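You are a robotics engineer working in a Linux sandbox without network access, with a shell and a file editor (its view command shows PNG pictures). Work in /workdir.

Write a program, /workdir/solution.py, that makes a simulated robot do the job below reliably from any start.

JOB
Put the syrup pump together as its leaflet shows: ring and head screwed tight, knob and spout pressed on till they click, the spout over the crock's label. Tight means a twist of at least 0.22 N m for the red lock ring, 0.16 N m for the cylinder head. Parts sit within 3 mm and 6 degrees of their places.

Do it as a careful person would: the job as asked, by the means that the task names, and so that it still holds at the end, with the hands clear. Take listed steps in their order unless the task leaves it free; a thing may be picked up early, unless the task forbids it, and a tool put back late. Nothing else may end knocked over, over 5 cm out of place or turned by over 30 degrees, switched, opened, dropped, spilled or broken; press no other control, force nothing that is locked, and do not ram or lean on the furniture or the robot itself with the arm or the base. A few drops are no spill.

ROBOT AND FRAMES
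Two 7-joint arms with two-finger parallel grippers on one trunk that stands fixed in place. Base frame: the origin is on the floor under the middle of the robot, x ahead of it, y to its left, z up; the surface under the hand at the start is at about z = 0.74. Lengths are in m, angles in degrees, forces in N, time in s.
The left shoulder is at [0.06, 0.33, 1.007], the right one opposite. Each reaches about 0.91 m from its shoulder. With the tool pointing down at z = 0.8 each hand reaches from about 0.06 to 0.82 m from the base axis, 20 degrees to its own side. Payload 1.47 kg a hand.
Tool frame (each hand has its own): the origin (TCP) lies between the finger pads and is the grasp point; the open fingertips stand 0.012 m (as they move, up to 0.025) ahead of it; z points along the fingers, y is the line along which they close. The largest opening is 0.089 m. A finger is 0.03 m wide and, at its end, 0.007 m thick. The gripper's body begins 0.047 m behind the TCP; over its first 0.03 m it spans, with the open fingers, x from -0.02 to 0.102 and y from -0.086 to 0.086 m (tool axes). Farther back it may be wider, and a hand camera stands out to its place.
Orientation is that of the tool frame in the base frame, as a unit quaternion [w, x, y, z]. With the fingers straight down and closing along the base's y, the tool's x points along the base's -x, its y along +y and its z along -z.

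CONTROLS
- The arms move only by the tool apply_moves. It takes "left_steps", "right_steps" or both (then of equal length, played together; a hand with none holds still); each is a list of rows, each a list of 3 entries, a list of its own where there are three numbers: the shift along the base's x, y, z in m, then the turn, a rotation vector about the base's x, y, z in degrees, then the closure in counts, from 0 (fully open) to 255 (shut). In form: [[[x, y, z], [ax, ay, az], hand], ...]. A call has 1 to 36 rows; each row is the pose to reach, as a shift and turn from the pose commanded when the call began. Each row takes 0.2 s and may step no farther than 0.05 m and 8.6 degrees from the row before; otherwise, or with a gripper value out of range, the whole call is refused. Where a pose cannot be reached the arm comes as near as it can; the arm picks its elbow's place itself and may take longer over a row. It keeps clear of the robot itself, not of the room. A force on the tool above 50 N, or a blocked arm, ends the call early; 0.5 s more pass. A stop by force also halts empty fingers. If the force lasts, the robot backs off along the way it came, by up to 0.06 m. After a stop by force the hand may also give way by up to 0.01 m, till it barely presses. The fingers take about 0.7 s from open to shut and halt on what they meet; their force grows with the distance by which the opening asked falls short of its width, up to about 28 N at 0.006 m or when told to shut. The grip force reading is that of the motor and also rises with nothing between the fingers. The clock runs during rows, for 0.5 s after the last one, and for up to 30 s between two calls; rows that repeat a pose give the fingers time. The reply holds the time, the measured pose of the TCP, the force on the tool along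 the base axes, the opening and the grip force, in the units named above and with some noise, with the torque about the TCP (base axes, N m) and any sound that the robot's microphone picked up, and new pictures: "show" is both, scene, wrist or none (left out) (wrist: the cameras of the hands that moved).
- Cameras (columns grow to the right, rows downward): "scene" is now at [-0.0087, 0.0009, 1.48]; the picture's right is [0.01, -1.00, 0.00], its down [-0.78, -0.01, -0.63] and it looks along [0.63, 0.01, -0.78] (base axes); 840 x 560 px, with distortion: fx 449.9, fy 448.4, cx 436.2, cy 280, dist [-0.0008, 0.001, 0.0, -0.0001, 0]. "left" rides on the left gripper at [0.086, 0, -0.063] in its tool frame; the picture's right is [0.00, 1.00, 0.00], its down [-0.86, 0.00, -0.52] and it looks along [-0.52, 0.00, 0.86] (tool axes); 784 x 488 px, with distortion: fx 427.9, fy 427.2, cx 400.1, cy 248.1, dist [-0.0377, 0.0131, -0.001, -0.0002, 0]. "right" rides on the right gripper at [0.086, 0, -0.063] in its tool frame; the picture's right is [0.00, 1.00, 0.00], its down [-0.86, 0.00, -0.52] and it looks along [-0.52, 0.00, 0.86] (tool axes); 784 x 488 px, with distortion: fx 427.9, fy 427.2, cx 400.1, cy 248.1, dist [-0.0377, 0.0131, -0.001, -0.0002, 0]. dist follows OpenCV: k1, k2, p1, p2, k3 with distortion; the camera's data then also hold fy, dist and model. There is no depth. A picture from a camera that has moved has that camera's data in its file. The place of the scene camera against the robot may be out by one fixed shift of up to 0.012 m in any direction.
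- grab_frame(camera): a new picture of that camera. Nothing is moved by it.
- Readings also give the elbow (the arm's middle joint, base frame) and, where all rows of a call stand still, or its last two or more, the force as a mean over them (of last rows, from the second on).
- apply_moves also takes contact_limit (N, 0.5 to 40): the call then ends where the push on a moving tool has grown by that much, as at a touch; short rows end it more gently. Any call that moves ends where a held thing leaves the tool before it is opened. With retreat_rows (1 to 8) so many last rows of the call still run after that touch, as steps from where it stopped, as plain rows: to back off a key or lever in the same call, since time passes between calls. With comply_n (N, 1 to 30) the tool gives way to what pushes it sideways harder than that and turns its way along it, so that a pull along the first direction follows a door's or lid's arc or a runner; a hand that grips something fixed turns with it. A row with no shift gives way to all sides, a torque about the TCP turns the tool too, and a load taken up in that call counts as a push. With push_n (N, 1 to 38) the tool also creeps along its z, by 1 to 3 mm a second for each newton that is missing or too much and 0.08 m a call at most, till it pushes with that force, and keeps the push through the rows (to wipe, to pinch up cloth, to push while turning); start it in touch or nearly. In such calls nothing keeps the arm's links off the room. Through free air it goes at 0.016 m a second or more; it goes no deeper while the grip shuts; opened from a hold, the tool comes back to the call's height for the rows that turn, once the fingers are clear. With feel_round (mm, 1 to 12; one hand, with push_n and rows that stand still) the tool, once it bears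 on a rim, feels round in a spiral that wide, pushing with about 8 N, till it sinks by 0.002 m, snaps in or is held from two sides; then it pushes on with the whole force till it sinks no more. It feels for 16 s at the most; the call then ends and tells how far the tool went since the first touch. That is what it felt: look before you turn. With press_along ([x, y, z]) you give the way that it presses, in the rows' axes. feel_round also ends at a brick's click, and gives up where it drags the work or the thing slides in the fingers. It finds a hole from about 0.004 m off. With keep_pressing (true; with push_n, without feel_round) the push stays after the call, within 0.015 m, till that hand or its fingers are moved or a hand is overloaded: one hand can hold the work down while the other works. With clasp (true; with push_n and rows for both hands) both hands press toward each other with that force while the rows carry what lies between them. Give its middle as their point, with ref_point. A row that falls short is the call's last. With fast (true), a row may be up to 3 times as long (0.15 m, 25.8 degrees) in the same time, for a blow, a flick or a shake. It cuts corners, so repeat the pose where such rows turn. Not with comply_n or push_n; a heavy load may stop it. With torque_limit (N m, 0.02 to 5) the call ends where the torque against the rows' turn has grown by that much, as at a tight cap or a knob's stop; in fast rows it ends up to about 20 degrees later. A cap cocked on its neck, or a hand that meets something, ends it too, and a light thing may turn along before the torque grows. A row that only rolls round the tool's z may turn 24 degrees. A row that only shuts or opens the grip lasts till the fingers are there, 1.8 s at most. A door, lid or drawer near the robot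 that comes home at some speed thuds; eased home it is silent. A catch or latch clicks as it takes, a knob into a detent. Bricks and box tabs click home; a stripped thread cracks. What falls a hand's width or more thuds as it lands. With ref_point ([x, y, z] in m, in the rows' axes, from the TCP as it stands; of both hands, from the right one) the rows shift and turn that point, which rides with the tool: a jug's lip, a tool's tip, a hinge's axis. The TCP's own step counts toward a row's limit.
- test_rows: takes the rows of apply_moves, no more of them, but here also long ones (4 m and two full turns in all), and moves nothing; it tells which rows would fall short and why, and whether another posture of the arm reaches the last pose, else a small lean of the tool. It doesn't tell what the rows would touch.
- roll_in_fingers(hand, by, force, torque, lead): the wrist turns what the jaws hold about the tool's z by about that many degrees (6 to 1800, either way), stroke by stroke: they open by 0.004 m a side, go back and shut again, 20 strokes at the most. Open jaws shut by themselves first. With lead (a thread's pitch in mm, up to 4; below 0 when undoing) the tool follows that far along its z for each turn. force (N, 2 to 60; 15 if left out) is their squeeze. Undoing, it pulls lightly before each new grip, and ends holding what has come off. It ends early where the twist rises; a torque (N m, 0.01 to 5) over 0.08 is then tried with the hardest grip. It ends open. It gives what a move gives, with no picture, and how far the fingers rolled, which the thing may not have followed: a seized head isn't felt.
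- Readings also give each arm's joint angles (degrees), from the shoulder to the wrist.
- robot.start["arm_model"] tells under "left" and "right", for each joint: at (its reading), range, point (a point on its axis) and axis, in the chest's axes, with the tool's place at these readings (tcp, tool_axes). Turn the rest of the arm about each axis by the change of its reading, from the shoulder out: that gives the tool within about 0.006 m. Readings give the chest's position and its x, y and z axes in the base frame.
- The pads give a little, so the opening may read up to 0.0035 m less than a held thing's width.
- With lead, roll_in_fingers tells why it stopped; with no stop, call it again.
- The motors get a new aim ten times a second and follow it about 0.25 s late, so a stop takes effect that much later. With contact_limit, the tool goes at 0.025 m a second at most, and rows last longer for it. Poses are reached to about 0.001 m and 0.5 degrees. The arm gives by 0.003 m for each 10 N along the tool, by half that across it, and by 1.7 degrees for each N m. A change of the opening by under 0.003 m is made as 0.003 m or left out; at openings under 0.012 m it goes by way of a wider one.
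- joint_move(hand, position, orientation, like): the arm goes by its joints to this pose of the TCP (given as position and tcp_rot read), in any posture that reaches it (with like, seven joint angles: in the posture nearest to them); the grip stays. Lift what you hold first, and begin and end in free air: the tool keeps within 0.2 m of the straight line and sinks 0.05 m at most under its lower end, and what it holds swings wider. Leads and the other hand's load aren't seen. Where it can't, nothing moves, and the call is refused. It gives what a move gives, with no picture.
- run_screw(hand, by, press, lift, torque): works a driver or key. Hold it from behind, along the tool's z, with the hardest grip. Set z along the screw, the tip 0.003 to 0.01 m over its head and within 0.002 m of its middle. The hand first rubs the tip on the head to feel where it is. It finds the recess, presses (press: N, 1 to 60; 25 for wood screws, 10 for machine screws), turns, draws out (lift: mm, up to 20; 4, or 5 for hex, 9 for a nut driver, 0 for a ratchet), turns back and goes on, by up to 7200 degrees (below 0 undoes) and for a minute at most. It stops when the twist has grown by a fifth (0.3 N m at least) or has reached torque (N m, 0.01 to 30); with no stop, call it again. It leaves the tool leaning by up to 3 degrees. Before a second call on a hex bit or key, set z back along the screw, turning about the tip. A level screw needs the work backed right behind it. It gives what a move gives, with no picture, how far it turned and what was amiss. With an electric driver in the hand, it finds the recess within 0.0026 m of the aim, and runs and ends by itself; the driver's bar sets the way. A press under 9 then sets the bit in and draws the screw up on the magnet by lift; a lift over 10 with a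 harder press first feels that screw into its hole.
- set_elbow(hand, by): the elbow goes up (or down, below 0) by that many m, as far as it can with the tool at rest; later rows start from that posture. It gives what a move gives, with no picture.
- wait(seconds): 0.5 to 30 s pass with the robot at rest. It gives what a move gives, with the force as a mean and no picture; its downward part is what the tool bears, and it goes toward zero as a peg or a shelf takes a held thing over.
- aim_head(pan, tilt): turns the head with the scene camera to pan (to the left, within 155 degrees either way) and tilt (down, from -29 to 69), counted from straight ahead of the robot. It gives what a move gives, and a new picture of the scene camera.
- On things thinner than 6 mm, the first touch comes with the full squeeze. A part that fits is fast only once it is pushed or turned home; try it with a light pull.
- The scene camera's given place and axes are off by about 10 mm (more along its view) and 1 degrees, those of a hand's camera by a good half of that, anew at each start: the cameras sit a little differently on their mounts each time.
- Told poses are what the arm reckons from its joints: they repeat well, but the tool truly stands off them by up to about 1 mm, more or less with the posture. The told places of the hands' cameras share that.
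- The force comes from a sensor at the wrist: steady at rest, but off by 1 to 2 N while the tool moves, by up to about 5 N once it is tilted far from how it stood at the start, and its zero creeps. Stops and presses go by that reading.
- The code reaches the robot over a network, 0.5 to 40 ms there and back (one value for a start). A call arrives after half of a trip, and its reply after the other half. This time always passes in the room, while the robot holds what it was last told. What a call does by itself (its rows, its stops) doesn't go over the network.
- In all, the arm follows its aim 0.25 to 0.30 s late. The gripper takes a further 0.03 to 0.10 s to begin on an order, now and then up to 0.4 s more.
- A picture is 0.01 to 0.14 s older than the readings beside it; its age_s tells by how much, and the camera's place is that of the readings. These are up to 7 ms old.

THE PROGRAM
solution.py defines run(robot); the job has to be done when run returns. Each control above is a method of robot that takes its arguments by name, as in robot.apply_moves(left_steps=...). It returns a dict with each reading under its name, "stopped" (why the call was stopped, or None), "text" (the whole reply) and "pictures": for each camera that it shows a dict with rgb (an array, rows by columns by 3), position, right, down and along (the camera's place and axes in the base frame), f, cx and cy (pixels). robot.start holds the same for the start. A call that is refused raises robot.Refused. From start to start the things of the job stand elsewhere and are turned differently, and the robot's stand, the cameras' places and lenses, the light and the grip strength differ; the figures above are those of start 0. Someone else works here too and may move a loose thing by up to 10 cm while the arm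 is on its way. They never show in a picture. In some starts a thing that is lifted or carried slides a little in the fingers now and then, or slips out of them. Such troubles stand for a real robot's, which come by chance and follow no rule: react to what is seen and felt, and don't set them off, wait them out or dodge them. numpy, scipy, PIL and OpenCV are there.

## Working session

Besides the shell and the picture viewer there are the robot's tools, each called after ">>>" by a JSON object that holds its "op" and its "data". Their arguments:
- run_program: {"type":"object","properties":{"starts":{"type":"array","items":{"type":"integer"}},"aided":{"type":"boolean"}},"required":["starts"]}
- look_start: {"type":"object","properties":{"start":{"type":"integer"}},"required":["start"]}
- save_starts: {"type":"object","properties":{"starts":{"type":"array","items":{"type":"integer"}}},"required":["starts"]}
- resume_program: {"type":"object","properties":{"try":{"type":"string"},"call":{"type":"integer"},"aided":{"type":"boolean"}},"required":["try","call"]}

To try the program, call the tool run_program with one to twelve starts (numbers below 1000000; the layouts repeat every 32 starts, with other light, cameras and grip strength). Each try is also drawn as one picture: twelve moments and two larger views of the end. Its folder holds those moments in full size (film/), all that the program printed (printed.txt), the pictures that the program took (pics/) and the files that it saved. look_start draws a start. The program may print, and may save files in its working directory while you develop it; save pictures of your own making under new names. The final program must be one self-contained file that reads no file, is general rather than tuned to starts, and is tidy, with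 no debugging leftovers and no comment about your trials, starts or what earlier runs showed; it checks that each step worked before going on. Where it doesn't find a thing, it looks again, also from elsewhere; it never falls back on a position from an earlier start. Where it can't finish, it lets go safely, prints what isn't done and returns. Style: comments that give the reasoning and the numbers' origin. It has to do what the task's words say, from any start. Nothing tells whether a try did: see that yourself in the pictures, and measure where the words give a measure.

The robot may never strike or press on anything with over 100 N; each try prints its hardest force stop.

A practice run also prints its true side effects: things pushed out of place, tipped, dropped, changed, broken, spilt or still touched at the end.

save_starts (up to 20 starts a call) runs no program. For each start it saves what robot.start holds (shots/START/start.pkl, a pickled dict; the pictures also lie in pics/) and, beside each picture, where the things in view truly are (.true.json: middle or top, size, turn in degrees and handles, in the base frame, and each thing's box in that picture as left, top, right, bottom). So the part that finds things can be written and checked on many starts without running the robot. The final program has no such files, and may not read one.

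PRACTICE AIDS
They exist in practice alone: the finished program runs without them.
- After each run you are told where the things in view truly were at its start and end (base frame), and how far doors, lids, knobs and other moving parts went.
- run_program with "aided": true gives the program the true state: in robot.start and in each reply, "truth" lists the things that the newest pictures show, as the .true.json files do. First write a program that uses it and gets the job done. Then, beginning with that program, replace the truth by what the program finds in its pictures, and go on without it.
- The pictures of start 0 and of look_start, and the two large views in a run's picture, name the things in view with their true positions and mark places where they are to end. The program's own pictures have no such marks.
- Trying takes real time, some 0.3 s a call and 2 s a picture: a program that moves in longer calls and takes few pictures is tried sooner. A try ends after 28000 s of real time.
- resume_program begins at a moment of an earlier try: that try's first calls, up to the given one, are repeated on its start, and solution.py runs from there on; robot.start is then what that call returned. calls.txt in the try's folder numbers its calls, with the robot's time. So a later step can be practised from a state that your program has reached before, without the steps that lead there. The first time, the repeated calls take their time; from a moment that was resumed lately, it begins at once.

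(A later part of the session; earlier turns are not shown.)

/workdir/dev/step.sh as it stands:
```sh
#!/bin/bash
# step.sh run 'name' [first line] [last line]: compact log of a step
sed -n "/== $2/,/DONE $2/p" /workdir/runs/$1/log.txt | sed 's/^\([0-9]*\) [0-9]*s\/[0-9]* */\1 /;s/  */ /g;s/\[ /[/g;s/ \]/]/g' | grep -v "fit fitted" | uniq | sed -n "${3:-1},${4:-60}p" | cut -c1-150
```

```bash
cd /workdir && sed -n 1,420p src/70_job.py
```

```text
# ---------------------------------------------------------------------------------------------
# The job
# ---------------------------------------------------------------------------------------------

PITCH = 2  # mm for each turn, of both threads
# Where a part is tried next if it doesn't go in, in steps finer than its play of about 2 mm. The
# hold is least sure along the pads' faces, so the tries go that way (x) first and farthest.
SPIRAL = 1.8 * MM * np.vstack([np.outer([0, 1, -1, 2, -2], X), turn(Z, [60, 240, 120, 300]) @ X,
                               np.outer([3, -3, 4, -4], X),
                               2 * turn(Z, [36, 72, 108, 144, 216, 252, 288, 324]) @ X])
RISER = Grip(22, 120, 104, (RISER_X, 0), (0, 180))  # where the pump is held to slide it
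WALL = Grip(5, 88, 70, (82.5, 0), (90, 270))  # ... and the empty crock


def lettering(view, crock, others):
    """How strongly light and dark alternate along the middle of the crock's +x wall.

    The wall is glossy and mirrors the table, so the label is told by its letters, not its colour.
    Gives None if the view doesn't show that place.
    """
    points = carry(crock, np.mgrid[85.5:86, -25:25:0.5, 38:66].T[:, :, 0] * MM)
    seen = view.sees(points.reshape(-1, 3), others).reshape(points.shape[:2])
    light = np.log(sample(view.rgb, view.project(points)).mean(2) + 10)
    fine, broad = (ndimage.gaussian_filter(light, (1, width)) for width in (1, 6))
    return np.mean(abs(fine - broad)[seen]) if seen.mean() > 0.3 else None


class Job:
    def __init__(self, robot):
        self.link, self.bench = Link(robot), Bench()
        self.arms = [Arm(self.link, side, self.bench) for side in ('left', 'right')]
        self.arm = self.arms[0]  # the one at work; the other is parked
        self.crock = self.bench.crock
        self.plan = Plan()  # the last one
        self.failures = []  # (arm, tool pose) of the plans that didn't work for this part

    def use(self, arm):
        self.arms[arm is self.arms[0]].park()
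        self.arm = arm
        return arm

    def spotter(self, place):
        """The arm that looks at a place: the nearer one."""
        return self.use(min(self.arms, key=lambda arm: norm(arm.chain.shoulder - place)
                            - 0.1 * (arm is self.arm)))

    # Finding things

    def survey(self):
        """Each hand looks down on its half of the bench from six places. Its fingers stand at
        three openings in these pictures, which so tell as well where its camera truly sits.
        """
        groups = []
        stations = [(0.38, 0.41), (0.63, 0.41), (0.68, 0.19), (0.66, -0.03), (0.38, -0.03),
                    (0.38, 0.19)]
        for arm in map(self.use, self.arms):
            shots = []
            for (x, y), opening in zip(stations, [0.019, 0.054, WIDEST, 0.019, 0.054, WIDEST]):
                eye = np.array([x, y * arm.sign, 1.16])
                ahead = turn_onto(-Z, [max(0.52 - x, 0), 0, TABLE - eye[2]])
                rotation = ahead @ turn(Z, 90 * arm.sign) @ turn(Y, 31) @ DOWN
                arm.go(pose(rotation, eye - rotation @ CAMERA[:3, 3]))
                arm.grip(opening)
                shots.append(arm.shoot())
            arm.camera, _ = camera_in_tool(shots)
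            # Most of what the pictures show is grey table.
            pixels = np.vstack([picture['rgb'][::8, ::8].reshape(-1, 3) for picture, _ in shots])
            arm.grey = np.median((pixels + 1.0) / (pixels.mean(1, keepdims=True) + 1), 0)
            groups.append([arm.view(*shot) for shot in shots])
        self.bench.find_all(groups)
        for thing in self.bench.things:
            if thing.pose is None:
                self.search_for(thing)
        self.bench.strangers = strange_heights(sum(groups, []), self.bench.standing())

    def search_for(self, thing, least=LIKELY):
        """Looks for a thing anew, all over the bench if need be. Gives whether it was found, with
        some least match.
        """
        spots = [np.array([x, y, TABLE]) for x in (0.35, 0.58, 0.81) for y in (-0.3, 0.03, 0.36)]
        if thing.fallen:  # the foot of each of the crock's walls only shows from that side
            spots.extend(carry(self.crock.pose, [0.2 * X, -0.2 * X, 0.16 * Y, -0.16 * Y]))
        hint = np.r_[thing.hint, TABLE]
        best = None, 0
        for spot in [hint] + sorted(spots, key=lambda spot: norm(spot - hint)):
            arm = self.spotter(spot)
            eyes = spot + 0.36 * Z + 0.1 * turn(Z, [60, 180, 300]) @ X
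            views = [arm.look_from(eye, spot) for eye in eyes]
            found = [self.bench.find(thing, [views], spot - 0.2, spot + 0.2)]
            if thing.fallen:
                found.append(self.bench.find(thing, [views], spot - 0.15, spot + 0.15, True))
            best = max(best, *found, key=lambda one: one[1])
            if best[1] > CLEAR:
                break
        if best[1] > least:
            self.bench.put(thing, best[0])
        return best[1] > least

    def recover(self, thing):
        """Finds a lost thing, unless many searches have led nowhere. A load would block the view,
        so that has to be put back first.
        """
        if self.arm.held or len(thing.not_at) > 6 or not self.search_for(thing, FAINT):
            raise Trouble(f"the {thing.name} isn't to be seen")

    def locate(self, thing, views):
        """Measures a thing in close views. Gives whether they showed it about where it was
        thought to be. If they didn't show it at all, it is looked for anew.
        """
        before, middle = thing.pose, thing.middle
        frame, match = thing.measure(before, views, 6)
        if match < SURE:  # someone may have moved it, by up to 0.1 m
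            found = self.bench.find(thing, [views], middle - 0.13, middle + 0.13)
            frame, match = found if found[1] > max(1.1 * match, LIKELY) else (frame, match)
        if thing.sketch:  # the spring matches nearly as well a few coils farther along its axis
            frame, match = max((thing.measure(frame @ pose(place=coils * 6.6 * MM * Z), views, 6)
                                for coils in range(-3, 4)), key=lambda one: one[1])
        if match < FAINT:
            thing.not_at += (middle[:2],)
            self.recover(thing)
            return False
        self.bench.put(thing, frame)
        return norm(thing.middle - middle) < 0.025

    @staticmethod
    def still_there(thing, views):
        """A last look, as someone may have moved the thing while the hand came. If a load hides
        all but some 150 pixels of its outline, the touch has to tell.
        """
        if sum(view.outline(thing.shape, thing.pose)[2].sum() for view in views) < 150:
            return True
        return fit(thing.shape, thing.pose, views, (0.5, 0.5, 0.5, 1, 1, 1), 2)[1] > FAINT

    def find_label(self):
        """Looks whether the label is on the crock's near end; else it is on the far one."""
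        bench, crock = self.bench, self.crock
        if crock.pose is None:
            self.recover(crock)
        for aside in (0, 0.1, -0.1):
            wall, eye = carry(crock.pose, [[0.085, 0, 0.05], [0.24, aside, 0.26]])
            view = self.spotter(wall).look_from(eye, wall)
            if self.locate(crock, [view]):
                score = lettering(view, crock.pose, bench.standing())
                if score is not None:
                    # The letters give about 0.2, the bare wall about 0.01.
                    bench.label = bench.label if score > 0.06 else -bench.label
                    return bench.put(crock, crock.pose)
        raise Trouble("the crock's near end is hidden")

    # Taking a part and putting it down

    def planner(self, part, crock):
        """A planner for carrying a part, with the crock at some pose."""
        things = self.bench.standing(part, self.crock) + [(self.crock.shape, crock)]
        relief = Relief(things, self.bench.strangers, (part.shape, part.pose))
        if self.failures:  # foreign things are only known roughly, and may have been in the way
            relief.strangers, relief.wariness = cv2.dilate(relief.strangers, disc(4)), 30
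        return Planner(self.arms, relief, self.failures)

    def way_onto(self, part, crock, ceiling=np.inf):
        seat = crock @ part.seat(part.loose)
        return self.planner(part, crock).carrying(part, part.pose, seat, ceiling)

    def way_to(self, thing, grip):
        planner = Planner(self.arms, self.bench.round_about(thing), self.failures)
        return planner.bearing(grip, self.bench.placed(thing))

    def make_room(self, part):
        """Slides the crock aside if that makes an awkward part much easier to take and put on."""
        now, ceiling = self.crock.pose, self.way_onto(part, self.crock.pose).cost - 5
        handle = (self.bench.body, RISER) if self.bench.levels else (self.crock, WALL)
        on_crock = part.middle[2] > TABLE + 0.08
        if ceiling < 6 or on_crock or not self.way_to(*handle).arm:
            return
        options = [(20 * np.hypot(x, y) + abs(yaw) / 30, pose(turn(Z, yaw), [x, y, 0]))
                   for x, y, yaw in product((0.05, 0, -0.04, -0.08, -0.13),
                                            (-0.05, 0, 0.03, 0.07, 0.12), (-30, 0, 30))]
        foot = CROCK.skin[CROCK.skin[:, 2] < 3.5 * MM][::3]
        relief, best = self.bench.relief(self.crock), None
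        for bother, change in sorted(options, key=lambda option: option[0]):
            place = shifted(now, change[:3, 3]) @ pose(change[:3, :3])
            room = relief.room(carry(np.array([now, *line(now, place, 0.01)]), foot)).min(1)
            if room.min() >= min(room[0], 6 * MM) and room[-1] > 8 * MM:
                plan = self.way_onto(part, place, ceiling - bother)
                if plan.arm:
                    best, ceiling = place, plan.cost + bother
        for _ in range(2):  # the crock may rock, or turn in the fingers, and so lag behind
            now = self.crock.pose
            if best is None or near(now, best, 12 * MM, 10):
                return
            arm = self.reach_for(*handle)
            if not near(self.crock.pose, now, 6 * MM, 4):  # someone has moved it meanwhile
                return arm.release()
            arm.seize(handle[1].width)
            hold = inverse(arm.tool) @ self.crock.pose
            arm.move(best @ inverse(hold), 4, contact_limit=12)
            self.bench.put(self.crock, arm.tool @ hold)
            arm.release()
            self.inspect(handle[0])

    def make_plan(self, part):
        """Plans a part's way onto the pump, or, if no one grasp does that well, to a better pose
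        on the bench. Gives whether it is the first.
        """
        self.plan = direct = self.way_onto(part, self.crock.pose)
        if direct.cost < 23:
            return True
        planner = self.planner(part, self.crock.pose)
        spot = planner.relief.free_spot(part.shape.reach + 0.04)
        # A part that stands on a peg can be turned there; else it is laid on the table.
        stops = [turned(part.pose, turn(Z, yaw), part.pose[:3, 3]) for yaw in (90, -90, 180)
                 if lean(part.pose) < 12 and 0 not in part.rests]
        for rest, yaw in product(part.rests + part.halfway, range(0, 360, 45)):
            stop = pose(turn(Z, yaw) @ turn(X, rest)) @ pose(place=-part.shape.middle)
            stops.append(shifted(stop, spot - carry(stop, part.shape.skin)[:, 2].min() * Z))
        seat, ceiling = self.bench.placed(part, part.loose), min(direct.cost - 3, 90)
        for stop in map(part.tidied, stops):
            first = planner.carrying(part, part.pose, stop, ceiling)
            if first.arm:
                second = planner.carrying(part, stop, seat, min(ceiling - first.cost, 30))
                onward = second.cost if second.arm else np.inf
                if self.failures and norm((stop - part.pose)[:2, 3]) > 0.15:
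                    onward = min(onward, 18)  # then it is a gain just to get it into the open
                if first.cost + onward < ceiling:
                    self.plan, ceiling = first, first.cost + onward - 1
        if not self.plan.arm:
            part.pose = None
            raise Trouble('no hand can get at it')
        return self.plan is direct

    def approach(self, part):
        """Brings the open fingers over a part. Gives whether the plan leads onto the pump."""
        for attempt in range(5):
            if not attempt or not self.way_onto(part, self.crock.pose).arm:
                self.make_room(part)
            self.make_plan(part)
            first, arm = self.plan, self.use(self.plan.arm)
            views = []
            if part.sketch and lean(part.pose) > 12:  # from the grasp it is only seen end on
                views = [arm.look_from(part.middle + 0.2 * unit(Z - part.pose[:3, 0]), part.middle)]
            if not self.locate(part, views + arm.look_closely(first.pick, part.middle)):
                continue
            direct = self.make_plan(part)
            # What was measured holds only for the posture from which it was seen.
            pick = self.plan.pick
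            if self.plan.arm is arm and angle_between(pick[:3, 2], first.pick[:3, 2]) < 35:
                # In every other try the fingers gape less, in case the part lies in a tight spot.
                arm.grip((self.plan.grip.width + (4 if len(self.failures) % 2 else GAPE)) * MM)
                top = carry(part.pose, part.shape.skin)[:, 2].max()
                up = Z - pick[2, 1] * pick[:3, 1]  # along the pads' faces
                arm.go(shifted(pick, (top + 0.02 - carry(pick, arm.bulk)[:, 2].min()) * up / up[2]))
                if self.still_there(part, [arm.look()]):
                    return direct
        raise Trouble("its place couldn't be made out")

    def take(self, part):
        """Picks a part up. Gives whether it is held so that it can go onto the pump."""
        if part.pose is None:
            self.recover(part)
        direct = self.approach(part)
        arm, plan = self.arm, self.plan
        touched = arm.touches(plan.pick, step=4)
        seen = inverse(arm.tool) @ plan.start
        if touched:  # e.g. on what the part leans against; enough of it may be between the pads
            grips = [grip for grip in part.grips if grip.width == plan.grip.width]
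            x, _, z = carry(seen, np.array([grip.contact for grip in grips])).T
            inside = np.minimum(15 * MM - abs(x), fingertip(plan.grip.width * MM) - z)
            if inside.max() < 2 * MM:
                raise Trouble('the fingers came down on something')
            plan.grip = grips[np.argmax(inside)]
        arm.seize(plan.grip.width)
        # The pads centre the part and square it up; only errors along their faces stay.
        rotation = turn(swing(inverse(plan.grasp), seen) * Y, 1) @ plan.grasp[:3, :3].T
        contact = plan.grip.contact
        arm.hold = pose(rotation, carry(seen, contact) * [1, 0, 1]) @ pose(place=-contact)
        arm.held, part.pose, self.link.clicked = part, plan.start, False
        arm.move(raised(arm.tool, 35), 5)
        return direct

    def set_down(self, frame):
        """Puts the held part on the bench."""
        arm, part = self.arm, self.arm.held
        tool = frame @ inverse(arm.hold)
        arm.go(raised(tool, 35))
        arm.touches(raised(tool, -3))
        self.bench.put(part, part.tidied(frame))
        arm.release()

    def let_go(self):
        """After a trouble: puts a held part back where it was, and frees the fingers."""
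        if self.arm.held:
            self.set_down(self.arm.held.pose)
        elif self.arm.tool[2, 3] < TALLEST:
            self.arm.release()

    # Putting a part on the pump

    def check_hold(self, views):
        """Measures the held part in the fingers. The camera sees it from one side only, so what
        was known before the grip is kept for a small part, unless it has clearly slid.
        """
        arm, part = self.arm, self.arm.held
        if part.sketch:  # from so near, any of the spring's coils passes for its end
            return
        views, up = [view.from_tool() for view in views], arm.hold[:3, 2]
        slack = (0.7, 4, 2 * (part is not self.bench.cover) + 0.3, 3, 0.2, 3)
        axes = np.c_[np.cross(Y, up), Y, up]
        kept = fit(part.shape, arm.hold, views, [0.05] * 6, 0.5)
        slid = fit(part.shape, arm.hold, views, slack, 8, axes=axes, pivot=self.plan.grip.contact)
        if slid[1] > kept[1] + 0.12 * part.round:
            arm.hold = slid[0]

    def opening_for(self, part, views):
        """The pose in which a part enters, from a fit of just the piece that takes it."""
        bench, seat = self.bench, self.bench.placed(part, part.entry)
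        # The plunger's rod can lean; the pump body only has play in the crock.
        host, slack = bench.plunger, (1.5, 1.5, 0.02, 2, 2, 1)
        if part is bench.body:
            host, slack = self.crock, (0.02, 0.02, 2, 2, 2, 0.2)
        elif part.entry < MOUTH + 10:
            host, slack = bench.body, (0.02, 0.02, 1, 2, 2, 1)
        pivot = carry(inverse(bench.placed(host)), seat[:3, 3])
        frame, match = fit(host.shape, bench.placed(host), views, slack, 4,
                           [(bench.pump(host), self.crock.pose)], pivot=pivot)
        if match < FAINT:
            return seat
        facing = heading(seat if part.x else frame)
        return pose(turn(Z, facing), [*carry(frame, pivot)[:2], seat[2, 3]])

    def aim(self, part):
        """Brings the held part over its opening, and gives the pose in which it enters there."""
        arm = self.arm
        for _ in range(3):
            seat = self.bench.placed(part, part.entry)
            views = arm.look_closely(seat @ inverse(arm.hold), seat[:3, 3])
            self.check_hold(views)
            if self.locate(self.crock, arm.past_load(views)):
                tool = self.bench.placed(part, part.entry) @ inverse(arm.hold)
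                arm.go(raised(tool, 25))
                arm.touches(raised(tool, 10))
                last = [arm.look()]
                self.check_hold(last)
                if self.still_there(self.crock, arm.past_load(last)):
                    return self.opening_for(part, arm.past_load(views + last))
        raise Trouble("the crock's place couldn't be made out")

    def put_on(self, part):
        """Lowers the held part into its place on the pump and lets go of it."""
        arm, entry = self.arm, self.aim(part)
        if part is self.bench.body:
            entry = self.ease_into_crock(entry)
        elif part.entry > part.loose:
            entry = self.feel_into(part, entry)
        if part is self.bench.head:  # it straightens a leaning rod on its way to the cylinder
            entry = shifted(entry, 0.9 * (self.bench.placed(part, part.entry) - entry)[:3, 3])
            arm.touches(raised(entry, -30) @ inverse(arm.hold), 6)
        end = raised(entry, part.loose - part.entry) @ inverse(arm.hold)
        if part.entry == part.loose:
            arm.settle(raised(end, 3), arm.hold[:3, 3])
        # The spout mustn't click yet: it can't be turned once it has, and is squared up first.
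        if part.drops or part is self.bench.spout:
            arm.touches(end)
        elif not arm.touches(raised(end, -9 - 0.7 * part.rubs), 5 + part.rubs) and not part.rubs:
            raise Trouble('it came down on nothing')
        short = (arm.tool - end)[2, 3] / MM
        if short > 4 and not part.push:
            raise Trouble(f'it stuck {short:.0f} mm short of its seat')
        proud = short if part.push and short > 3 else 0
        self.bench.mount(part, part.home if part.drops else part.loose + proud)
        arm.release()

    def feel_into(self, part, entry):
        """Lowers the held part into its opening, trying round about if it lands on the rim."""
        arm = self.arm
        along = unit(np.cross(arm.tool[:3, 1], Z))
        for offset in SPIRAL @ [along, np.cross(Z, along), Z]:
            tool = shifted(entry, offset) @ inverse(arm.hold)
            arm.settle(raised(tool, 4), arm.hold[:3, 3])
            arm.touches(raised(tool, -9 - 0.7 * part.rubs), 3 + part.rubs, 1.5)
            short = (arm.tool - tool)[2, 3] / MM
            if short < -4.5:
                return shifted(entry, offset)
            if short > 3:  # it met the rim early, so it has slid down in the fingers
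                arm.hold = inverse(tool) @ raised(tool @ arm.hold, -short)
            arm.move(raised(tool, 8 + max(short, 0)), 5)
            self.check_hold([arm.look()])  # the rim may have shifted it in the fingers
        raise Trouble("it doesn't go in")

    def ease_into_crock(self, entry):
        """The body has 2 mm of play and the rim no lead-in: so one end goes in first, tilted and
        well clear of its wall, and slides up to that wall before the other end comes down.
        """
        arm = self.arm
        steps = (8, 6, 7), (8, -8, 7), (-3, -8, 7), (-2, -12, 0), (-1, -30, 0)  # inward, up, tilt
        for aside, yaw in ((0, 0), (0, 0), (1.5, 0), (-1.5, 0), (0, 1), (0, -1)):
            ways = np.array([[
                entry @ pose(turn(Z, yaw), np.array([-side * inward, aside, up]) * MM)
                @ turned(pose(), turn(Y, side * tilt), side * BODY.high[0] * X) @ inverse(arm.hold)
                for inward, up, tilt in steps] for side in (-1, 1)])
            slack = np.minimum(arm.chain.slack(ways).min(1), 0.03)
            above, inside, at_wall, level, deeper = ways[np.argmax(slack)]
            arm.settle(above, arm.hold[:3, 3])
            if not arm.touches(inside, 4):
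                arm.move(at_wall, 3)
                if not (arm.touches(level, 5, 1) or arm.touches(deeper, 5)):
                    return entry @ pose(turn(Z, yaw), aside * MM * Y)
            arm.move(raised(arm.tool, 12 + (above - arm.tool)[2, 3] / MM), 5)
            entry = self.aim(arm.held)  # the touch may have shifted both the crock and the body
        raise Trouble("it doesn't go into the crock")

    # Fastening a part

    def reach_for(self, thing, grip):
        """Brings the open fingers round a part that is on the pump, or round the crock's wall."""
        for _ in range(4):
            self.plan = self.way_to(thing, grip)
            if not self.plan.arm:
                raise Trouble('no hand can get at it')
            arm = self.use(self.plan.arm)
            seen = self.inspect(thing)
```

```bash
cd /workdir && sed -n 420,660p src/70_job.py
```

```text
            seen = self.inspect(thing)
            if near(seen, self.plan.start, 0.025, 20) and self.arm is arm:
                tool = seen @ self.plan.grasp
                arm.grip((grip.width + GAPE) * MM if grip.width else 0)
                arm.go(raised(tool, 45))
                if self.still_there(self.crock, [arm.look()]):
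                    arm.touches(tool)
                    if not near(arm.tool, tool, 8 * MM, 4):
                        raise Trouble('the fingers came down on something')
                    return arm
        raise Trouble("the crock's place couldn't be made out")

    def press(self, part):
        """Presses a push fit home, no harder than it takes."""
        arm = self.reach_for(part, part.push)
        free = arm.read('contact_force')
        if part.push.width:
            # The pads square the spout up by its tube. Held there it would jam askew, so they
            # let go again and press on its cap, just near enough to the tube to keep it from
            # turning. So small a gap can only be reached from a wider one.
            arm.seize(part.push.width)
            for gap in (6, 1):
                arm.grip((part.push.width + gap) * MM)
        for force in (14, 20, 26, 32, 36, 38, 38):
            arm.push(force, free)
            if self.link.clicked:
                break
        arm.ease(free)
        arm.release()
        if part.clicks and not self.link.clicked:
            raise Trouble("it didn't click")

    def straighten(self, part):
        """Sets a part upright that leans in its place."""
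        grip = part.grips[-1]
        arm = self.reach_for(part, grip)
        arm.seize(grip.width)
        arm.move(self.bench.placed(part) @ self.plan.grasp, 2, contact_limit=8)
        arm.release()

    def stroke(self, part, axis):
        """How far the hand can go back about a thread's axis, clear and at ease, and how far it
        can turn from there.
        """
        arm, relief, angles = self.arm, self.bench.round_about(part), np.arange(-150, 151, 10)
        frames, now = turned(arm.tool, turn(Z, angles), axis), len(angles) // 2
        costs = arm.effort(frames, relief) + relief.crowding(carry(raised(frames, -3), arm.bulk))
        joints = arm.chain.solve(frames)[0][:, :6]
        free = (costs < costs[now] + 3) & np.all(abs(joints - joints[now]) < 45, 1)
        runs = ndimage.label(free | (abs(angles) <= 20))[0]
        nearest = sorted(angles[runs == runs[now]], key=abs)[:16]
        return max(nearest), np.ptp(nearest)

    def screw(self, part):
        """Runs a ring down its thread in strokes, clockwise, and tightens it.

        By its own weight the crock holds just 0.2 N m, so toward the thread's end the hand presses
        it onto the table. There the strokes are slow as well, since a stop takes effect late.
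        """
        grip = part.grips[0]
        arm = self.reach_for(part, grip)
        axis = (arm.tool @ inverse(self.plan.grasp))[:3, 3]
        by, span = self.stroke(part, axis)
        start = raised(turned(arm.tool, turn(Z, by), axis), -self.bench.levels[part])
        snug, tight, wound = False, False, 0
        while wound < 5 * 360:
            level = self.bench.levels[part]
            left = 360 * (level - part.home) / PITCH
            back = turn(Z, np.linspace(-by, 0, int(by / 8) + 2))
            arm.follow(turned(raised(start, level), back, axis))
            free, slack = arm.read('contact_force'), arm.twist(axis)
            arm.seize(grip.width)
            if snug or left < 120:
                arm.push(11, free)
            if snug:
                snug, tight = False, self.tighten(part, axis, slack)
            elif left < 120:
                snug = arm.circle(axis, -min(span, 59), 3, torque_limit=0.16)
                snug = snug or arm.twist(axis) - slack > 0.12
            else:
                by = min(span, left - 90)
                snug = arm.circle(axis, -by, sink=PITCH * by / 360, torque_limit=0.16)
            arm.ease(free)
            if tight:
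                return arm.release()
            by = max(swing(arm.tool, start)[2], 3)
            wound += by
            self.bench.mount(part, max(level - PITCH * by / 360, part.home + 0.1))
            arm.grip((grip.width + GAPE) * MM)
        raise Trouble("it doesn't get tight")

    def tighten(self, part, axis, slack):
        """Twists a snug ring in small steps, reading the twist at rest, until that is well over
        what the job asks. Gives whether it got there.
        """
        for step in range(20):
            self.arm.circle(axis, -1.5)
            twist = self.arm.twist(axis) - slack
            if twist > part.torque + 0.14:
                return True
            if step > 5 and twist < 0.08:
                break
        return False

    # Checking

    def sight(self, thing):
        """A part's pose on the pump, and how well it matches there. It is seen from where the
        hand works on it, or from above if it lies deep in a tube.
        """
        bench = self.bench
        for _ in range(3):
            frame = bench.placed(thing)
            if thing.drops:
                mouth = bench.placed(thing, MOUTH)[:3, 3]
                views = [self.arm.look_from(mouth + 0.17 * Z, mouth)]
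            else:
                views = self.arm.look_closely(frame @ self.plan.grasp, frame[:3, 3])
            if self.locate(self.crock, views):
                break
        guess, rest = bench.placed(thing), [(bench.pump(thing), self.crock.pose)]
        if thing is self.crock:
            return guess, 1
        if thing is bench.plunger:  # it can lean by some 7 degrees, about its seal
            return fit(PLUNGER, guess, views, (5, 5, 0.02, 1, 1, 1), 14, rest, pivot=SEAL.mean(0))
        frame, match = fit(thing.sketch or thing.shape, guess, views, (2, 2, 2, 2, 2, 1), 4, rest)
        match *= thing.evidence(frame, views, rest)
        return shifted(guess, (frame - guess)[:3, 3] * [1, 1, 0]), match

    def inspect(self, thing):
        """Makes sure that a part is on the pump, and gives its pose there."""
        frame, match = self.sight(thing)
        if match > 0.7 * FAINT:
            return frame
        if self.search_for(thing, CLEAR):
            self.bench.mount(thing, None)
            raise Trouble("it isn't on the pump")
        print(f"{thing.name}: it was felt to go on and lies nowhere else, but can't be made out")
        return self.bench.placed(thing)

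    def check_fall(self, part):
        """Looks whether a part that slipped out right over its place has dropped into it."""
        tool = self.bench.placed(part, part.loose) @ self.plan.grasp
        if norm(part.hint - tool[:2, 3]) < 0.02 and not part.rubs:
            self.bench.mount(part, part.home if part.drops else part.loose)
            if self.sight(part)[1] < LIKELY:
                self.bench.mount(part, None)

    def assemble(self, part):
        """Does one step of the leaflet, from whatever state an earlier try has left."""
        levels = self.bench.levels
        if part.fallen and part.pose is None and part not in levels and self.plan.arm:
            self.check_fall(part)
        for _ in range(3):
            if part not in levels:
                if self.take(part):
                    self.put_on(part)
                else:
                    self.set_down(self.plan.goal)
                    if part.fallen:  # turned halfway, it may drop over or roll on
                        self.recover(part)
        if part not in levels:
            raise Trouble("it couldn't be brought within reach")
        if part.torque and levels[part] != part.home:
            self.screw(part)
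        elif levels[part] != part.home and not self.link.clicked:
            self.press(part)
        self.bench.mount(part, part.home)
        for _ in range(3):
            if lean(self.inspect(part)) < 2.5:
                break
            self.straighten(part)

    def off_centre(self):
        """The poses of the pump and of the crock, each by itself, from views of all four walls."""
        now = self.crock.pose
        middle, *eyes = carry(now, [0.06 * Z, *turn(Z, [50, 130, 230, 310]) @ [0.22, 0, 0.3]])
        arm = self.spotter(middle)
        views = [arm.look_from(eye, middle) for eye in eyes]
        pump = Shape(*self.crock.shape.solids[1:])
        seen = [fit(shape, now, views, (0.02, 0.02, 2, 2, 2, 1), 5, [(other, now)])[0]
                for shape, other in ((pump, CROCK), (CROCK, pump))]
        return [pose(turn(Z, heading(frame)), [*frame[:2, 3], TABLE]) for frame in seen]

    def centre(self):
        """The work pushes the pump to the end of its play in the crock, nearly 3 mm off its
        place. So in the end it is slid back to the middle, by the spout's cap.
        """
        spout = self.bench.spout
        for _ in range(3):
            pump, crock = self.off_centre()
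            if near(pump, crock, 1.5 * MM, 1.2):
                return
            arm = self.reach_for(spout, spout.grips[0])
            goal = crock @ inverse(pump) @ arm.tool
            arm.seize(spout.grips[0].width)
            arm.move(raised(goal, 2), 1)
            arm.move(goal, 1)
            arm.release()

    def collect(self):
        """Gets ready for another try. Whatever went wrong may have moved the crock."""
        self.let_go()
        if self.plan.arm:
            self.failures.append((self.plan.arm, self.plan.pick))
        if self.crock.pose is not None:
            self.recover(self.crock)

    def persist(self, name, step, *arguments):
        """Tries a step until it works, a few times at most. Gives whether it did."""
        self.failures = []
        for attempt in range(7):
            try:
                if attempt:
                    self.collect()
                step(*arguments)
                return True
            except Trouble as trouble:
                print(f'{name}: {trouble}')
        return False

    def finish(self):
        for arm in (self.arm, *self.arms):
            arm.park()


def run(robot):
    job = Job(robot)
    left = list(job.bench.parts)
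    if job.persist('survey', job.survey) and job.persist('label', job.find_label):
        while left and job.persist(left[0].name, job.assemble, left[0]):
            del left[0]
    if left or not job.persist('centring', job.centre):
        job.persist('letting go', job.let_go)
    job.persist('parking', job.finish)
    print('Not done: ' + ', '.join(part.name for part in left) if left else 'The pump is together.')
```

```bash
cd /workdir && cat src/00_head.py src/25_parts.py && cat src/55_arm.py
```

```text
"""Puts the syrup pump together, in the order of its leaflet."""
from copy import copy
from dataclasses import dataclass, replace
from functools import cached_property, lru_cache
from itertools import product

import cv2
import numpy as np
from numpy.lib.stride_tricks import sliding_window_view
from scipy import ndimage
from scipy.spatial import ConvexHull
from scipy.spatial.transform import Rotation

# ---------------------------------------------------------------------------------------------
# The pump's parts, in mm, as measured in close pictures. Each frame lies in the middle of the
# part's foot, with z up and x toward the label when the pump stands assembled.
# ---------------------------------------------------------------------------------------------

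def slab(bottom, top, half, at=(0, 0), corner=2):
    return Turned([(0, bottom), (corner, bottom), (corner, top), (0, top)], at,
                  np.subtract(half, corner))


def post(radius, height, at=(0, 0), bore=0, bottom=0):
    return Turned([(bore, bottom), (radius, bottom), (radius, height), (bore, height)], at)


def bent(corners, radius):
    """An evenly divided path along straight runs, rounded at their corners."""
    corners = np.array(corners, float)
    path = [corners[0]]
    for before, corner, after in zip(corners, corners[1:], corners[2:]):
        into, out = unit(corner - before), unit(after - corner)
        bend, axis = angle_between(into, out), unit(np.cross(into, out))
        start = corner - into * radius * np.tan(np.radians(bend / 2))
        centre = start + radius * np.cross(axis, into)
        path += list(centre + turn(axis, np.linspace(0, bend, 12)) @ (start - centre))
    path = np.array(path + [corners[-1]])
    run = np.r_[0, np.cumsum(norm(np.diff(path, axis=0)))]
    return np.stack([np.interp(np.linspace(0, run[-1], 80), run, c) for c in path.T], 1)


def coil(radius, height, turns, wire):
    """A spring's wire: so many open turns, and three quarters of a flat one at each end."""
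    run = np.linspace(-0.75, turns + 0.75, 24 * turns)
    rise = wire + (height - 2 * wire) * np.clip(run / turns, 0, 1)
    return Tube(turn(Z, 360 * run) @ X * radius + np.outer(rise, Z), wire)


CROCK = Shape(Turned([(0, 0), (9, 0), (11, 1), (12, 3), (12, 97.5), (11.7, 98.7), (10.7, 99.7),
                      (9.5, 100), (8.3, 99.7), (7.3, 98.7), (7, 97.5), (7, 7), (6.2, 5.5),
                      (5.4, 4.6), (4, 4), (0, 4)], half=(73, 38)))
CROCK_FLOOR = 6
CYLINDER_X, RISER_X = -40, 50
MOUTH, ROD_TOP = 128.6, 189  # heights over the body's foot: of both tubes, of the seated plunger
BODY = Shape(Turned([(15.3, 10), (19, 10), (19, 92), (25, 92), (25, 94), (19, 94), (19, 126.4),
                     (17.5, 128.6), (15.3, 128.6)], (CYLINDER_X, 0)),
             Turned([(7.9, 10), (11, 10), (11, 127.6), (10, 128.9), (7.9, 128.9)], (RISER_X, 0)),
             slab(2, 10, (78, 12.7)), *[slab(0, 5, (7.5, 43), (x, 0)) for x in (-60.3, 60.3)])
FIN_X = 12
FIN = Shape(slab(2, 16, (3.5, 22), (FIN_X, 0), corner=1))
COVER = Shape(Pierced((87, 52), 2, [(CYLINDER_X, 20), (RISER_X, 12)]), *FIN.solids)
RING = Shape(post(27.6, 12, bore=19.45))
COLLAR = Shape(post(13, 12, bore=6.6))
HEAD = Shape(Turned([(20, 0), (24.7, 0), (24.7, 15), (23, 17), (6.5, 17), (6.5, 14), (20, 14)]))
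KNOB = Shape(Turned([(6.2, 0), (11, 0), (20, 12), (20, 22), (16, 27), (0, 27), (0, 12), (6.2, 12)]))
PLUNGER = Shape(Turned([(0, 0), (13.7, 0), (14.7, 2), (14.7, 15), (5.9, 15), (5.9, 92.4),
                        (4.6, 95), (0, 95)]))
# Its rod mirrors what is near, so the plunger is told by the blue seal round its piston.
SEAL = (15.2 * Ball.CIRCLE + 7.5 * Z) * MM
SPOUT = Shape(Turned([(12.4, 0), (14.8, 0), (14.8, 21.2), (8, 27.4), (0, 27.4), (0, 18),
                      (11.3, 18), (11.3, 2)]),
              Tube(bent([(0, 0, 27.4), (0, 0, 48.5), (67.4, 0, 48.5), (73.7, 0, 30)], 11), 5.8))
# The spring is told from other things by its wire, but measured better as a plain sleeve.
WIRE = Shape(coil(12.6, 68, 10, 1.1))
SPRING = Shape(post(13.6, 68.4, bore=11.8, bottom=1.6))
LARGE_BALL, SMALL_BALL = Shape(Ball(9.5)), Shape(Ball(6.35))
# The drying board with its two pegs and its ring socket: not a part, but in the fingers' way.
BOARD_TOP = 8
BOARD = Shape(slab(0, BOARD_TOP, (135, 100)), post(10, 22, (15, -65), bottom=BOARD_TOP),
              post(10, 28, (92, 54), bottom=BOARD_TOP), post(20, 16, (92, -45), 16, BOARD_TOP))


class Refusal(Trouble):
    """The robot refused a call, and nothing has moved."""


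class Link:
    """The robot, with its latest readings, and whether the part at work has clicked home."""

    def __init__(self, robot):
        self.robot, self.readings, self.clicked = robot, dict(robot.start), False

    def call(self, control, **arguments):
        try:
            reply = getattr(self.robot, control)(**arguments)
        except self.robot.Refused as refusal:
            raise Refusal(f'{control} was refused: {refusal}') from refusal
        self.readings.update(reply)
        self.clicked |= any(sound in str(reply.get('heard')) for sound in ('snap', 'click'))
        return reply


class Arm:
    """One arm with its hand and camera, and the part that it holds."""

    def __init__(self, link, side, bench):
        self.link, self.side, self.bench = link, side, bench
        start = link.readings
        chest = pose(np.transpose(start['chest axes']), start['chest position'])
        self.chain = Chain(start['arm_model'][side], chest)
        self.sign = np.sign(self.chain.shoulder[1])
        self.parking = pose(turn(Z, -60 * self.sign) @ DOWN, [0.3, 0.5 * self.sign, 1.08])
        self.told = inverse(self.tool) @ told_camera(start['pictures'][side])
        self.camera, self.grey = CAMERA, np.ones(3)  # as they are found to be
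        self.opening = WIDEST  # as asked for
        self.held, self.hold = None, None  # a part, and its pose in the tool's frame
        self.missed = []  # tool poses that it didn't get to

    def read(self, name):
        return np.array(self.link.readings[f'{self.side}_{name}'])

    @property
    def tool(self):
        rotation = Rotation.from_quat(self.read('tcp_rot'), scalar_first=True)
        return pose(rotation.as_matrix(), self.read('position'))

    @property
    def bulk(self):
        """Points on the hand and on what it holds, in the tool's frame."""
        points = hand_points(round(self.read('width') / MM))
        if self.held:
            skin = self.held.shape.skin
            points = np.vstack([points, carry(self.hold, skin[::len(skin) // 800 + 1])])
        return points

    def effort(self, frames, relief):
        """A cost for each tool pose: low in an easy posture, infinite where there is none."""
        slack, clearance = self.chain.slack(frames), self.chain.clearance(frames)
        within, costs = (slack > 4 * MM) & (clearance > 0.025), np.full(len(frames), np.inf)
        if not within.any():
            return costs
        joints, reached = self.chain.solve(frames[within])
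        elbow, wrist = np.moveaxis(self.chain.forward(joints)[1][:, [3, 5]], 1, 0)
        # The forearm is about 0.1 m thick.
        forearm = np.linspace(wrist, elbow, 12, axis=1)[:, :, None] + 0.05 * (Ball.CIRCLE[::4] - Z)
        shortfalls = [(0.05 - slack[within]) / 0.022, (0.07 - clearance[within]) / 0.02,
                      (20 - self.chain.room(joints)) / 10,
                      abs(joints[:, 4]) / 120, (abs(joints[:, 6]) - 115) / 30,
                      (0.3 - norm(wrist[:, :2])) / 0.04,  # near the trunk, or the parked hand
                      (0.28 - norm(wrist[:, :2] - self.parking[:2, 3] * [1, -1])) / 0.05]
        costs[within] = (np.sum(np.maximum(shortfalls, 0) ** 2, 0) + np.where(reached, 0, np.inf)
                         + relief.crowding(forearm.reshape(len(joints), -1, 3)))
        return costs + sum(8 * near(frames, goal, 0.04, 20) for goal in self.missed)

    def strain(self, frames):
        """The cost of tool poses for the arm and for the hand as it is now."""
        relief, flat = self.bench.relief(self.held), frames.reshape(-1, 4, 4)
        costs = self.effort(flat, relief) + relief.crowding(carry(raised(flat, -10), self.bulk))
        return costs.reshape(frames.shape[:-2])

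    def act(self, control, **arguments):
        """Runs a control that moves. Gives whether a limit that was asked for ended it."""
        stopped = self.link.call(control, **arguments)['stopped'] or ''
        if self.held and ('left the tool' in stopped or self.read('width') < 3 * MM):
            part, self.held = self.held, None
            part.pose, part.hint, part.fallen = None, self.tool[:2, 3], True
            raise Trouble('it slipped out of the fingers')
        if stopped and not any(why in stopped for why in ('asked', 'on nothing', 'left the tool')):
            raise Trouble(stopped)
        return 'asked' in stopped

    def follow(self, frames, **options):
        """Moves through tool poses, a row for each. Gives whether a limit ended that.

        Rows count from the measured pose, so that errors don't add up, and there are few enough
        in a call that it turns by less than half a turn.
        """
        closure = int(np.clip(255 * (1 - self.opening / WIDEST), 0, 255))
        for some in np.array_split(frames, (len(frames) + 19) // 20):
            shifts, turns = (some - self.tool)[:, :3, 3], swing(self.tool, some)
            rows = [[*row, closure] for row in zip(shifts.tolist(), turns.tolist())]
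            if self.act('apply_moves', **{f'{self.side}_steps': rows}, **options):
                return True
        return False

    def move(self, goal, step=25, **options):
        """Moves straight to a tool pose, by so many mm a row."""
        return self.follow(line(self.tool, goal, step * MM), **options)

    def grip(self, opening):
        self.opening = opening
        self.follow(self.tool[None])

    def seize(self, width):
        """Shuts the fingers on something that is so many mm wide."""
        self.grip(0)
        if abs(self.read('width') / MM - width) > 3.5:
            raise Trouble("the fingers didn't close on it as they should")

    def touches(self, goal, limit=3, step=3):
        """Moves slowly toward a tool pose, and gives whether something stopped it. The force
        reading wavers on the move, so a stop only counts when a second try gets no farther.
        """
        reached = None
        while self.move(goal, step, contact_limit=limit):
            if reached is not None and near(self.tool, reached, 1.5 * MM, 1):
                return True
            reached, step = self.tool, min(step, 1.5)
        return False

    def settle(self, goal, point):
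        """Comes down to a tool pose so that a point of the tool's frame is just in its place.

        The arm ignores aims that change by under a millimetre, so the corrections ride on small
        steps down. Each takes out only a share of the error, as some of that is chance.
        """
        self.move(raised(goal, 4), 10)
        for height in (2, 0):
            error = carry(raised(goal, height), point) - carry(self.tool, point)
            self.move(shifted(self.tool, error * [0.6, 0.6, 1]))

    def push(self, force, free):
        """Presses down with a force, counted from the reading in free air, which stays until the
        hand eases off. The arm gives aslant, so the aim yields to the side force that has built up.
        """
        aside = (self.read('contact_force') - free) * [0.3, 0.3, 0] * MM
        self.follow(np.array([shifted(self.tool, aside)] * 8), press_along=[0, 0, -1],
                    push_n=float(np.clip(force + free[2], 1, 38)))

    def ease(self, free):
        """Lifts the aim until the force reads as in free air. The arm gives 0.8 mm a newton."""
        for _ in range(5):
            load = (self.read('contact_force') - free)[2]
            if load < 2:
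                break
            self.move(raised(self.tool, 0.7 * load), 8)

    def circle(self, axis, degrees, step=8, sink=0, **options):
        """Turns the hand about an upright axis while it sinks by some mm. Gives whether a limit
        ended that.
        """
        shares = np.linspace(0, 1, int(abs(degrees) / step) + 2)[1:]
        way = turned(self.tool, turn(Z, degrees * shares), axis)
        return self.follow(raised(way, -sink * shares), **options)

    def twist(self, axis):
        """The torque on the hand about an upright axis."""
        lever = self.tool[:3, 3] - axis
        return (self.read('torque') + np.cross(lever, self.read('contact_force')))[2]

    def drawn_in(self, frames, slack):
        """Tool poses, brought so much nearer to the shoulder that the arm keeps some slack, but
        kept clear of its housing.
        """
        for _ in range(3):
            inward = unit((self.chain.shoulder - carry(frames, -0.25 * Z)) * [1, 1, 0])
            short = np.maximum(slack - self.chain.slack(frames), 0)[..., None]
            cramped = np.maximum(0.02 - self.chain.clearance(frames), 0)[..., None]
            frames = shifted(frames, short * inward + cramped * X)
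        return frames

    def rise(self, frame, height):
        """The way straight up from a tool pose, drawn in where the arm's reach gets short."""
        lift = max(height - frame[2, 3], 0) / MM
        way = raised(frame, np.linspace(0, lift, int(np.ceil(lift / 20)) + 1))
        return self.drawn_in(way, min(self.chain.slack(frame), 0.02))

    def swing_over(self, frame, joints, splits=3):
        """Goes to a tool pose by the joints. The robot refuses a way that bulges much; such a
        way is made in two halves, or straight if it is short.
        """
        orientation = Rotation.from_matrix(frame[:3, :3]).as_quat(scalar_first=True)
        try:
            self.act('joint_move', hand=self.side, position=frame[:3, 3].tolist(),
                     orientation=orientation.tolist(), like=joints.tolist())
        except Refusal:
            half = (self.read('joint angles') + joints) / 2
            if abs(joints - half).max() < 15 or not splits:
                self.move(frame)
            else:
                self.swing_over(self.chain.forward(half[None])[0][0], half, splits - 1)
                self.swing_over(frame, joints, splits - 1)

    def go(self, goal):
        """Travels to a tool pose in free air, as low as is clear of what stands in the way.

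        A short way is made by rows. A long one is made by the joints, which also unwinds the
        wrist and brings the arm back into its easy posture. There the robot picks the way itself
        and may sink by 50 mm on it, so that is done high over all of the pump's parts.
        """
        relief, bulk = self.bench.relief(self.held), self.bulk
        for height in (TABLE, *np.arange(0.86, 1.19, 0.04)):
            up, down = self.rise(self.tool, height), self.rise(goal, height)[::-1]
            first = self.chain.solve(up[-1:], self.read('joint angles'))[0][0]
            last = self.chain.solve(down[:1])[0][0]
            short = np.all(abs(last - first) < [25, 25, 25, 35, 50, 35, 125])
            across = np.vstack([up[-1:], line(up[-1], down[0], 10 * MM)])
            if short:
                crowding = relief.crowding(carry(across, bulk))
                if crowding.max() < 0.5 + crowding[[0, -1]].max():
                    break
            else:
                arc = self.chain.forward(np.linspace(first, last, 40))[0]
                points = carry(raised(np.vstack([across[::2], arc]), -50), bulk)
                high = points[..., 2].min() > relief.heights.max()
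                if high and not relief.crowding(points).any():
                    break
        if len(up) > 1:
            self.follow(up[1:])
        if short:
            self.move(down[0])
        else:
            self.swing_over(down[0], last)
        if len(down) > 1 and near(self.tool, down[0], 0.02, 5):
            self.follow(down[1:])
        if not near(self.tool, goal, 8 * MM, 4):
            self.missed.append(goal)
            raise Trouble("the arm didn't get there")

    def release(self):
        """Opens the fingers a little if they are (nearly) shut, and draws them clear."""
        self.held = None
        if self.opening < 0.016:
            self.grip(self.read('width') + GAPE * MM)
        self.move(self.tool @ pose(place=-35 * MM * Z), 10)
        self.follow(self.rise(self.tool, self.tool[2, 3] + 30 * MM))

    def park(self):
        if not near(self.tool, self.parking, 0.02, 10):
            self.go(self.parking)

    def shoot(self):
        """A picture and the opening in it. A picture is a little old, so the arm rests first."""
        self.act('wait', seconds=0.5)
        picture = self.link.call('grab_frame', camera=self.side)['pictures'][self.side]
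        return picture, float(self.read('width'))

    def view(self, picture, opening):
        tool = told_camera(picture) @ inverse(self.told)
        return View(picture, tool @ self.camera, tool, opening, self.grey)

    def look(self):
        return self.view(*self.shoot())

    def past_load(self, views):
        """The views with the held part blanked out."""
        if not self.held:
            return views
        return [masked([view], [(self.held.shape, view.tool @ self.hold)], 8)[0] for view in views]

    def clear_view(self):
        """Gets empty fingers out of the camera's way."""
        if not self.held and self.opening < WIDEST:
            self.grip(WIDEST)

    def look_from(self, eye, target):
        """A view of a target from a place, or from as near to it as the camera can be brought."""
        self.clear_view()
        higher, nearer = np.mgrid[0:0.11:0.05, -0.06:0.25:0.06].reshape(2, -1, 1)
        inward = unit((self.chain.shoulder - eye) * [1, 1, 0])
        eyes = eye + higher * unit(eye - target) + nearer * inward
        cameras = np.array([pose(turn_onto(Z, target - place), place) for place in eyes])
        frames = cameras[:, None] @ pose(turn(Z, np.arange(0, 360, 30))) @ inverse(CAMERA)
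        costs = (self.strain(frames) + 15 * higher + 80 * abs(nearer)
                 + ((180 - lean(frames)) / 40) ** 2
                 + norm(swing(self.tool, frames.reshape(-1, 4, 4))).reshape(len(eyes), -1) / 150)
        self.go(cheapest(frames, costs))
        return self.look()

    def look_closely(self, frame, point):
        """Two views of a point from behind the tool pose that is going to work there.

        The arm's errors change with its posture, so the views differ from that pose by little
        more than a roll of the wrist. A hand that lies low is raised; one with a wide load stands
        aside, so that the camera sees past it.
        """
        self.clear_view()
        load = carry(self.hold, self.held.shape.skin)[:, 0].max() if self.held else 0
        upright = turn_vector(turn_onto(frame[:3, 2], -Z))
        rolls = pose(turn(Z, np.arange(-80, 81, 20)))
        options = list(product((0, 0.4, 0.8), (0.08, 0.11, 0.15, 0.2)))
        wanted = np.array([turned(frame, turn(upright, share), point) @ rolls
                           @ pose(place=[np.clip(0.02 - load, -0.04, 0), 0, -back])
                           for share, back in options])
        frames = self.drawn_in(wanted, 0.02)
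        strain = self.strain(frames) + (norm((frames - wanted)[..., :3, 3]) / 0.03) ** 2
        sweeps = sliding_window_view(strain, 5, axis=1).max(-1)
        costs = sweeps + (np.array(options) @ [3, 15])[:, None] + [0.6, 0.2, 0, 0.2, 0.6]
        views = []
        ends = cheapest(np.stack([frames[:, :5], frames[:, 4:]], 2), costs)
        for end in sorted(ends, key=lambda end: norm(swing(self.tool, end))):
            self.go(end)
            views.append(self.look())
        return views
```

```bash
cd /workdir && cat dev/s.sh; cat dev/calls.py | head -40; for s in 219 222 228 229 232; do echo "== $s"; cat runs/051_start$s/printed.txt | cut -c1-200 | head -40; done
```

```text
#!/bin/bash
# s.sh run name first last: as step.sh, with only the last of each run of plans
/workdir/dev/step.sh $1 "$2" 1 2000 | awk '/ plan /{p=$0; next} {if(p!=""){print p; p=""} print}' | grep -v "find crock\|evidence 1.00\|still_there\|fit check_hold" | sed -n "${3:-1},${4:-40}p"
"""calls.py run first last: the calls with tool places and joints"""
import sys,numpy as np
sys.path.insert(0,'/workdir/dev'); import replay
G=replay.load(sys.argv[1]); a,b=int(sys.argv[2]),int(sys.argv[3])
n=int(open('/workdir/runs/%s/log.txt'%sys.argv[1]).readline().split()[0])
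for k,kw,r in G['H'].old[1:]:
    if isinstance(r,str): continue
    n+=1
    if a<=n<=b and k not in('wait',):
        s=kw.get('hand') or kw.get('camera') or ('left' if 'left_steps' in kw else 'right')
        if k=='grab_frame': print(n,'pic',[(t['name'][-6:],np.round(t['centre'],3).tolist()) for t in r.get('truth',[]) if any(w in t['name'] for w in sys.argv[4:])]); continue
        print(n,k[:5],s[0],len(kw.get(s+'_steps',[])),np.round(r[s+'_position'],3),np.int32(r[s+'_joint angles']),np.round(r[s+'_contact_force']),r.get('heard') or '')
== 219
spring: it doesn't go in
collar: it slipped out of the fingers
knob: stopped in row 8 (right hand): the arm was blocked; the commanded pose is now the measured one
spout: it slipped out of the fingers
spout: the fingers came down on something
spout: the fingers came down on something
spout: the fingers came down on something
spout: the fingers came down on something
The pump is together.
== 222
collar: it slipped out of the fingers
spout: it slipped out of the fingers
spout: stopped in row 12 (left hand): the arm was blocked (forearm on something outside); the commanded pose is now the measured one
spout: it slipped out of the fingers
The pump is together.
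== 228
small ball: no hand can get at it
collar: it slipped out of the fingers
spout: it slipped out of the fingers
spout: its place couldn't be made out
The pump is together.
== 229
pump body: it doesn't go into the crock
collar: it slipped out of the fingers
spout: it slipped out of the fingers
spout: it slipped out of the fingers
The pump is together.
== 232
spring: the fingers came down on something
spring: the fingers came down on something
spring: the fingers came down on something
collar: it slipped out of the fingers
spout: it slipped out of the fingers
The pump is together.
```

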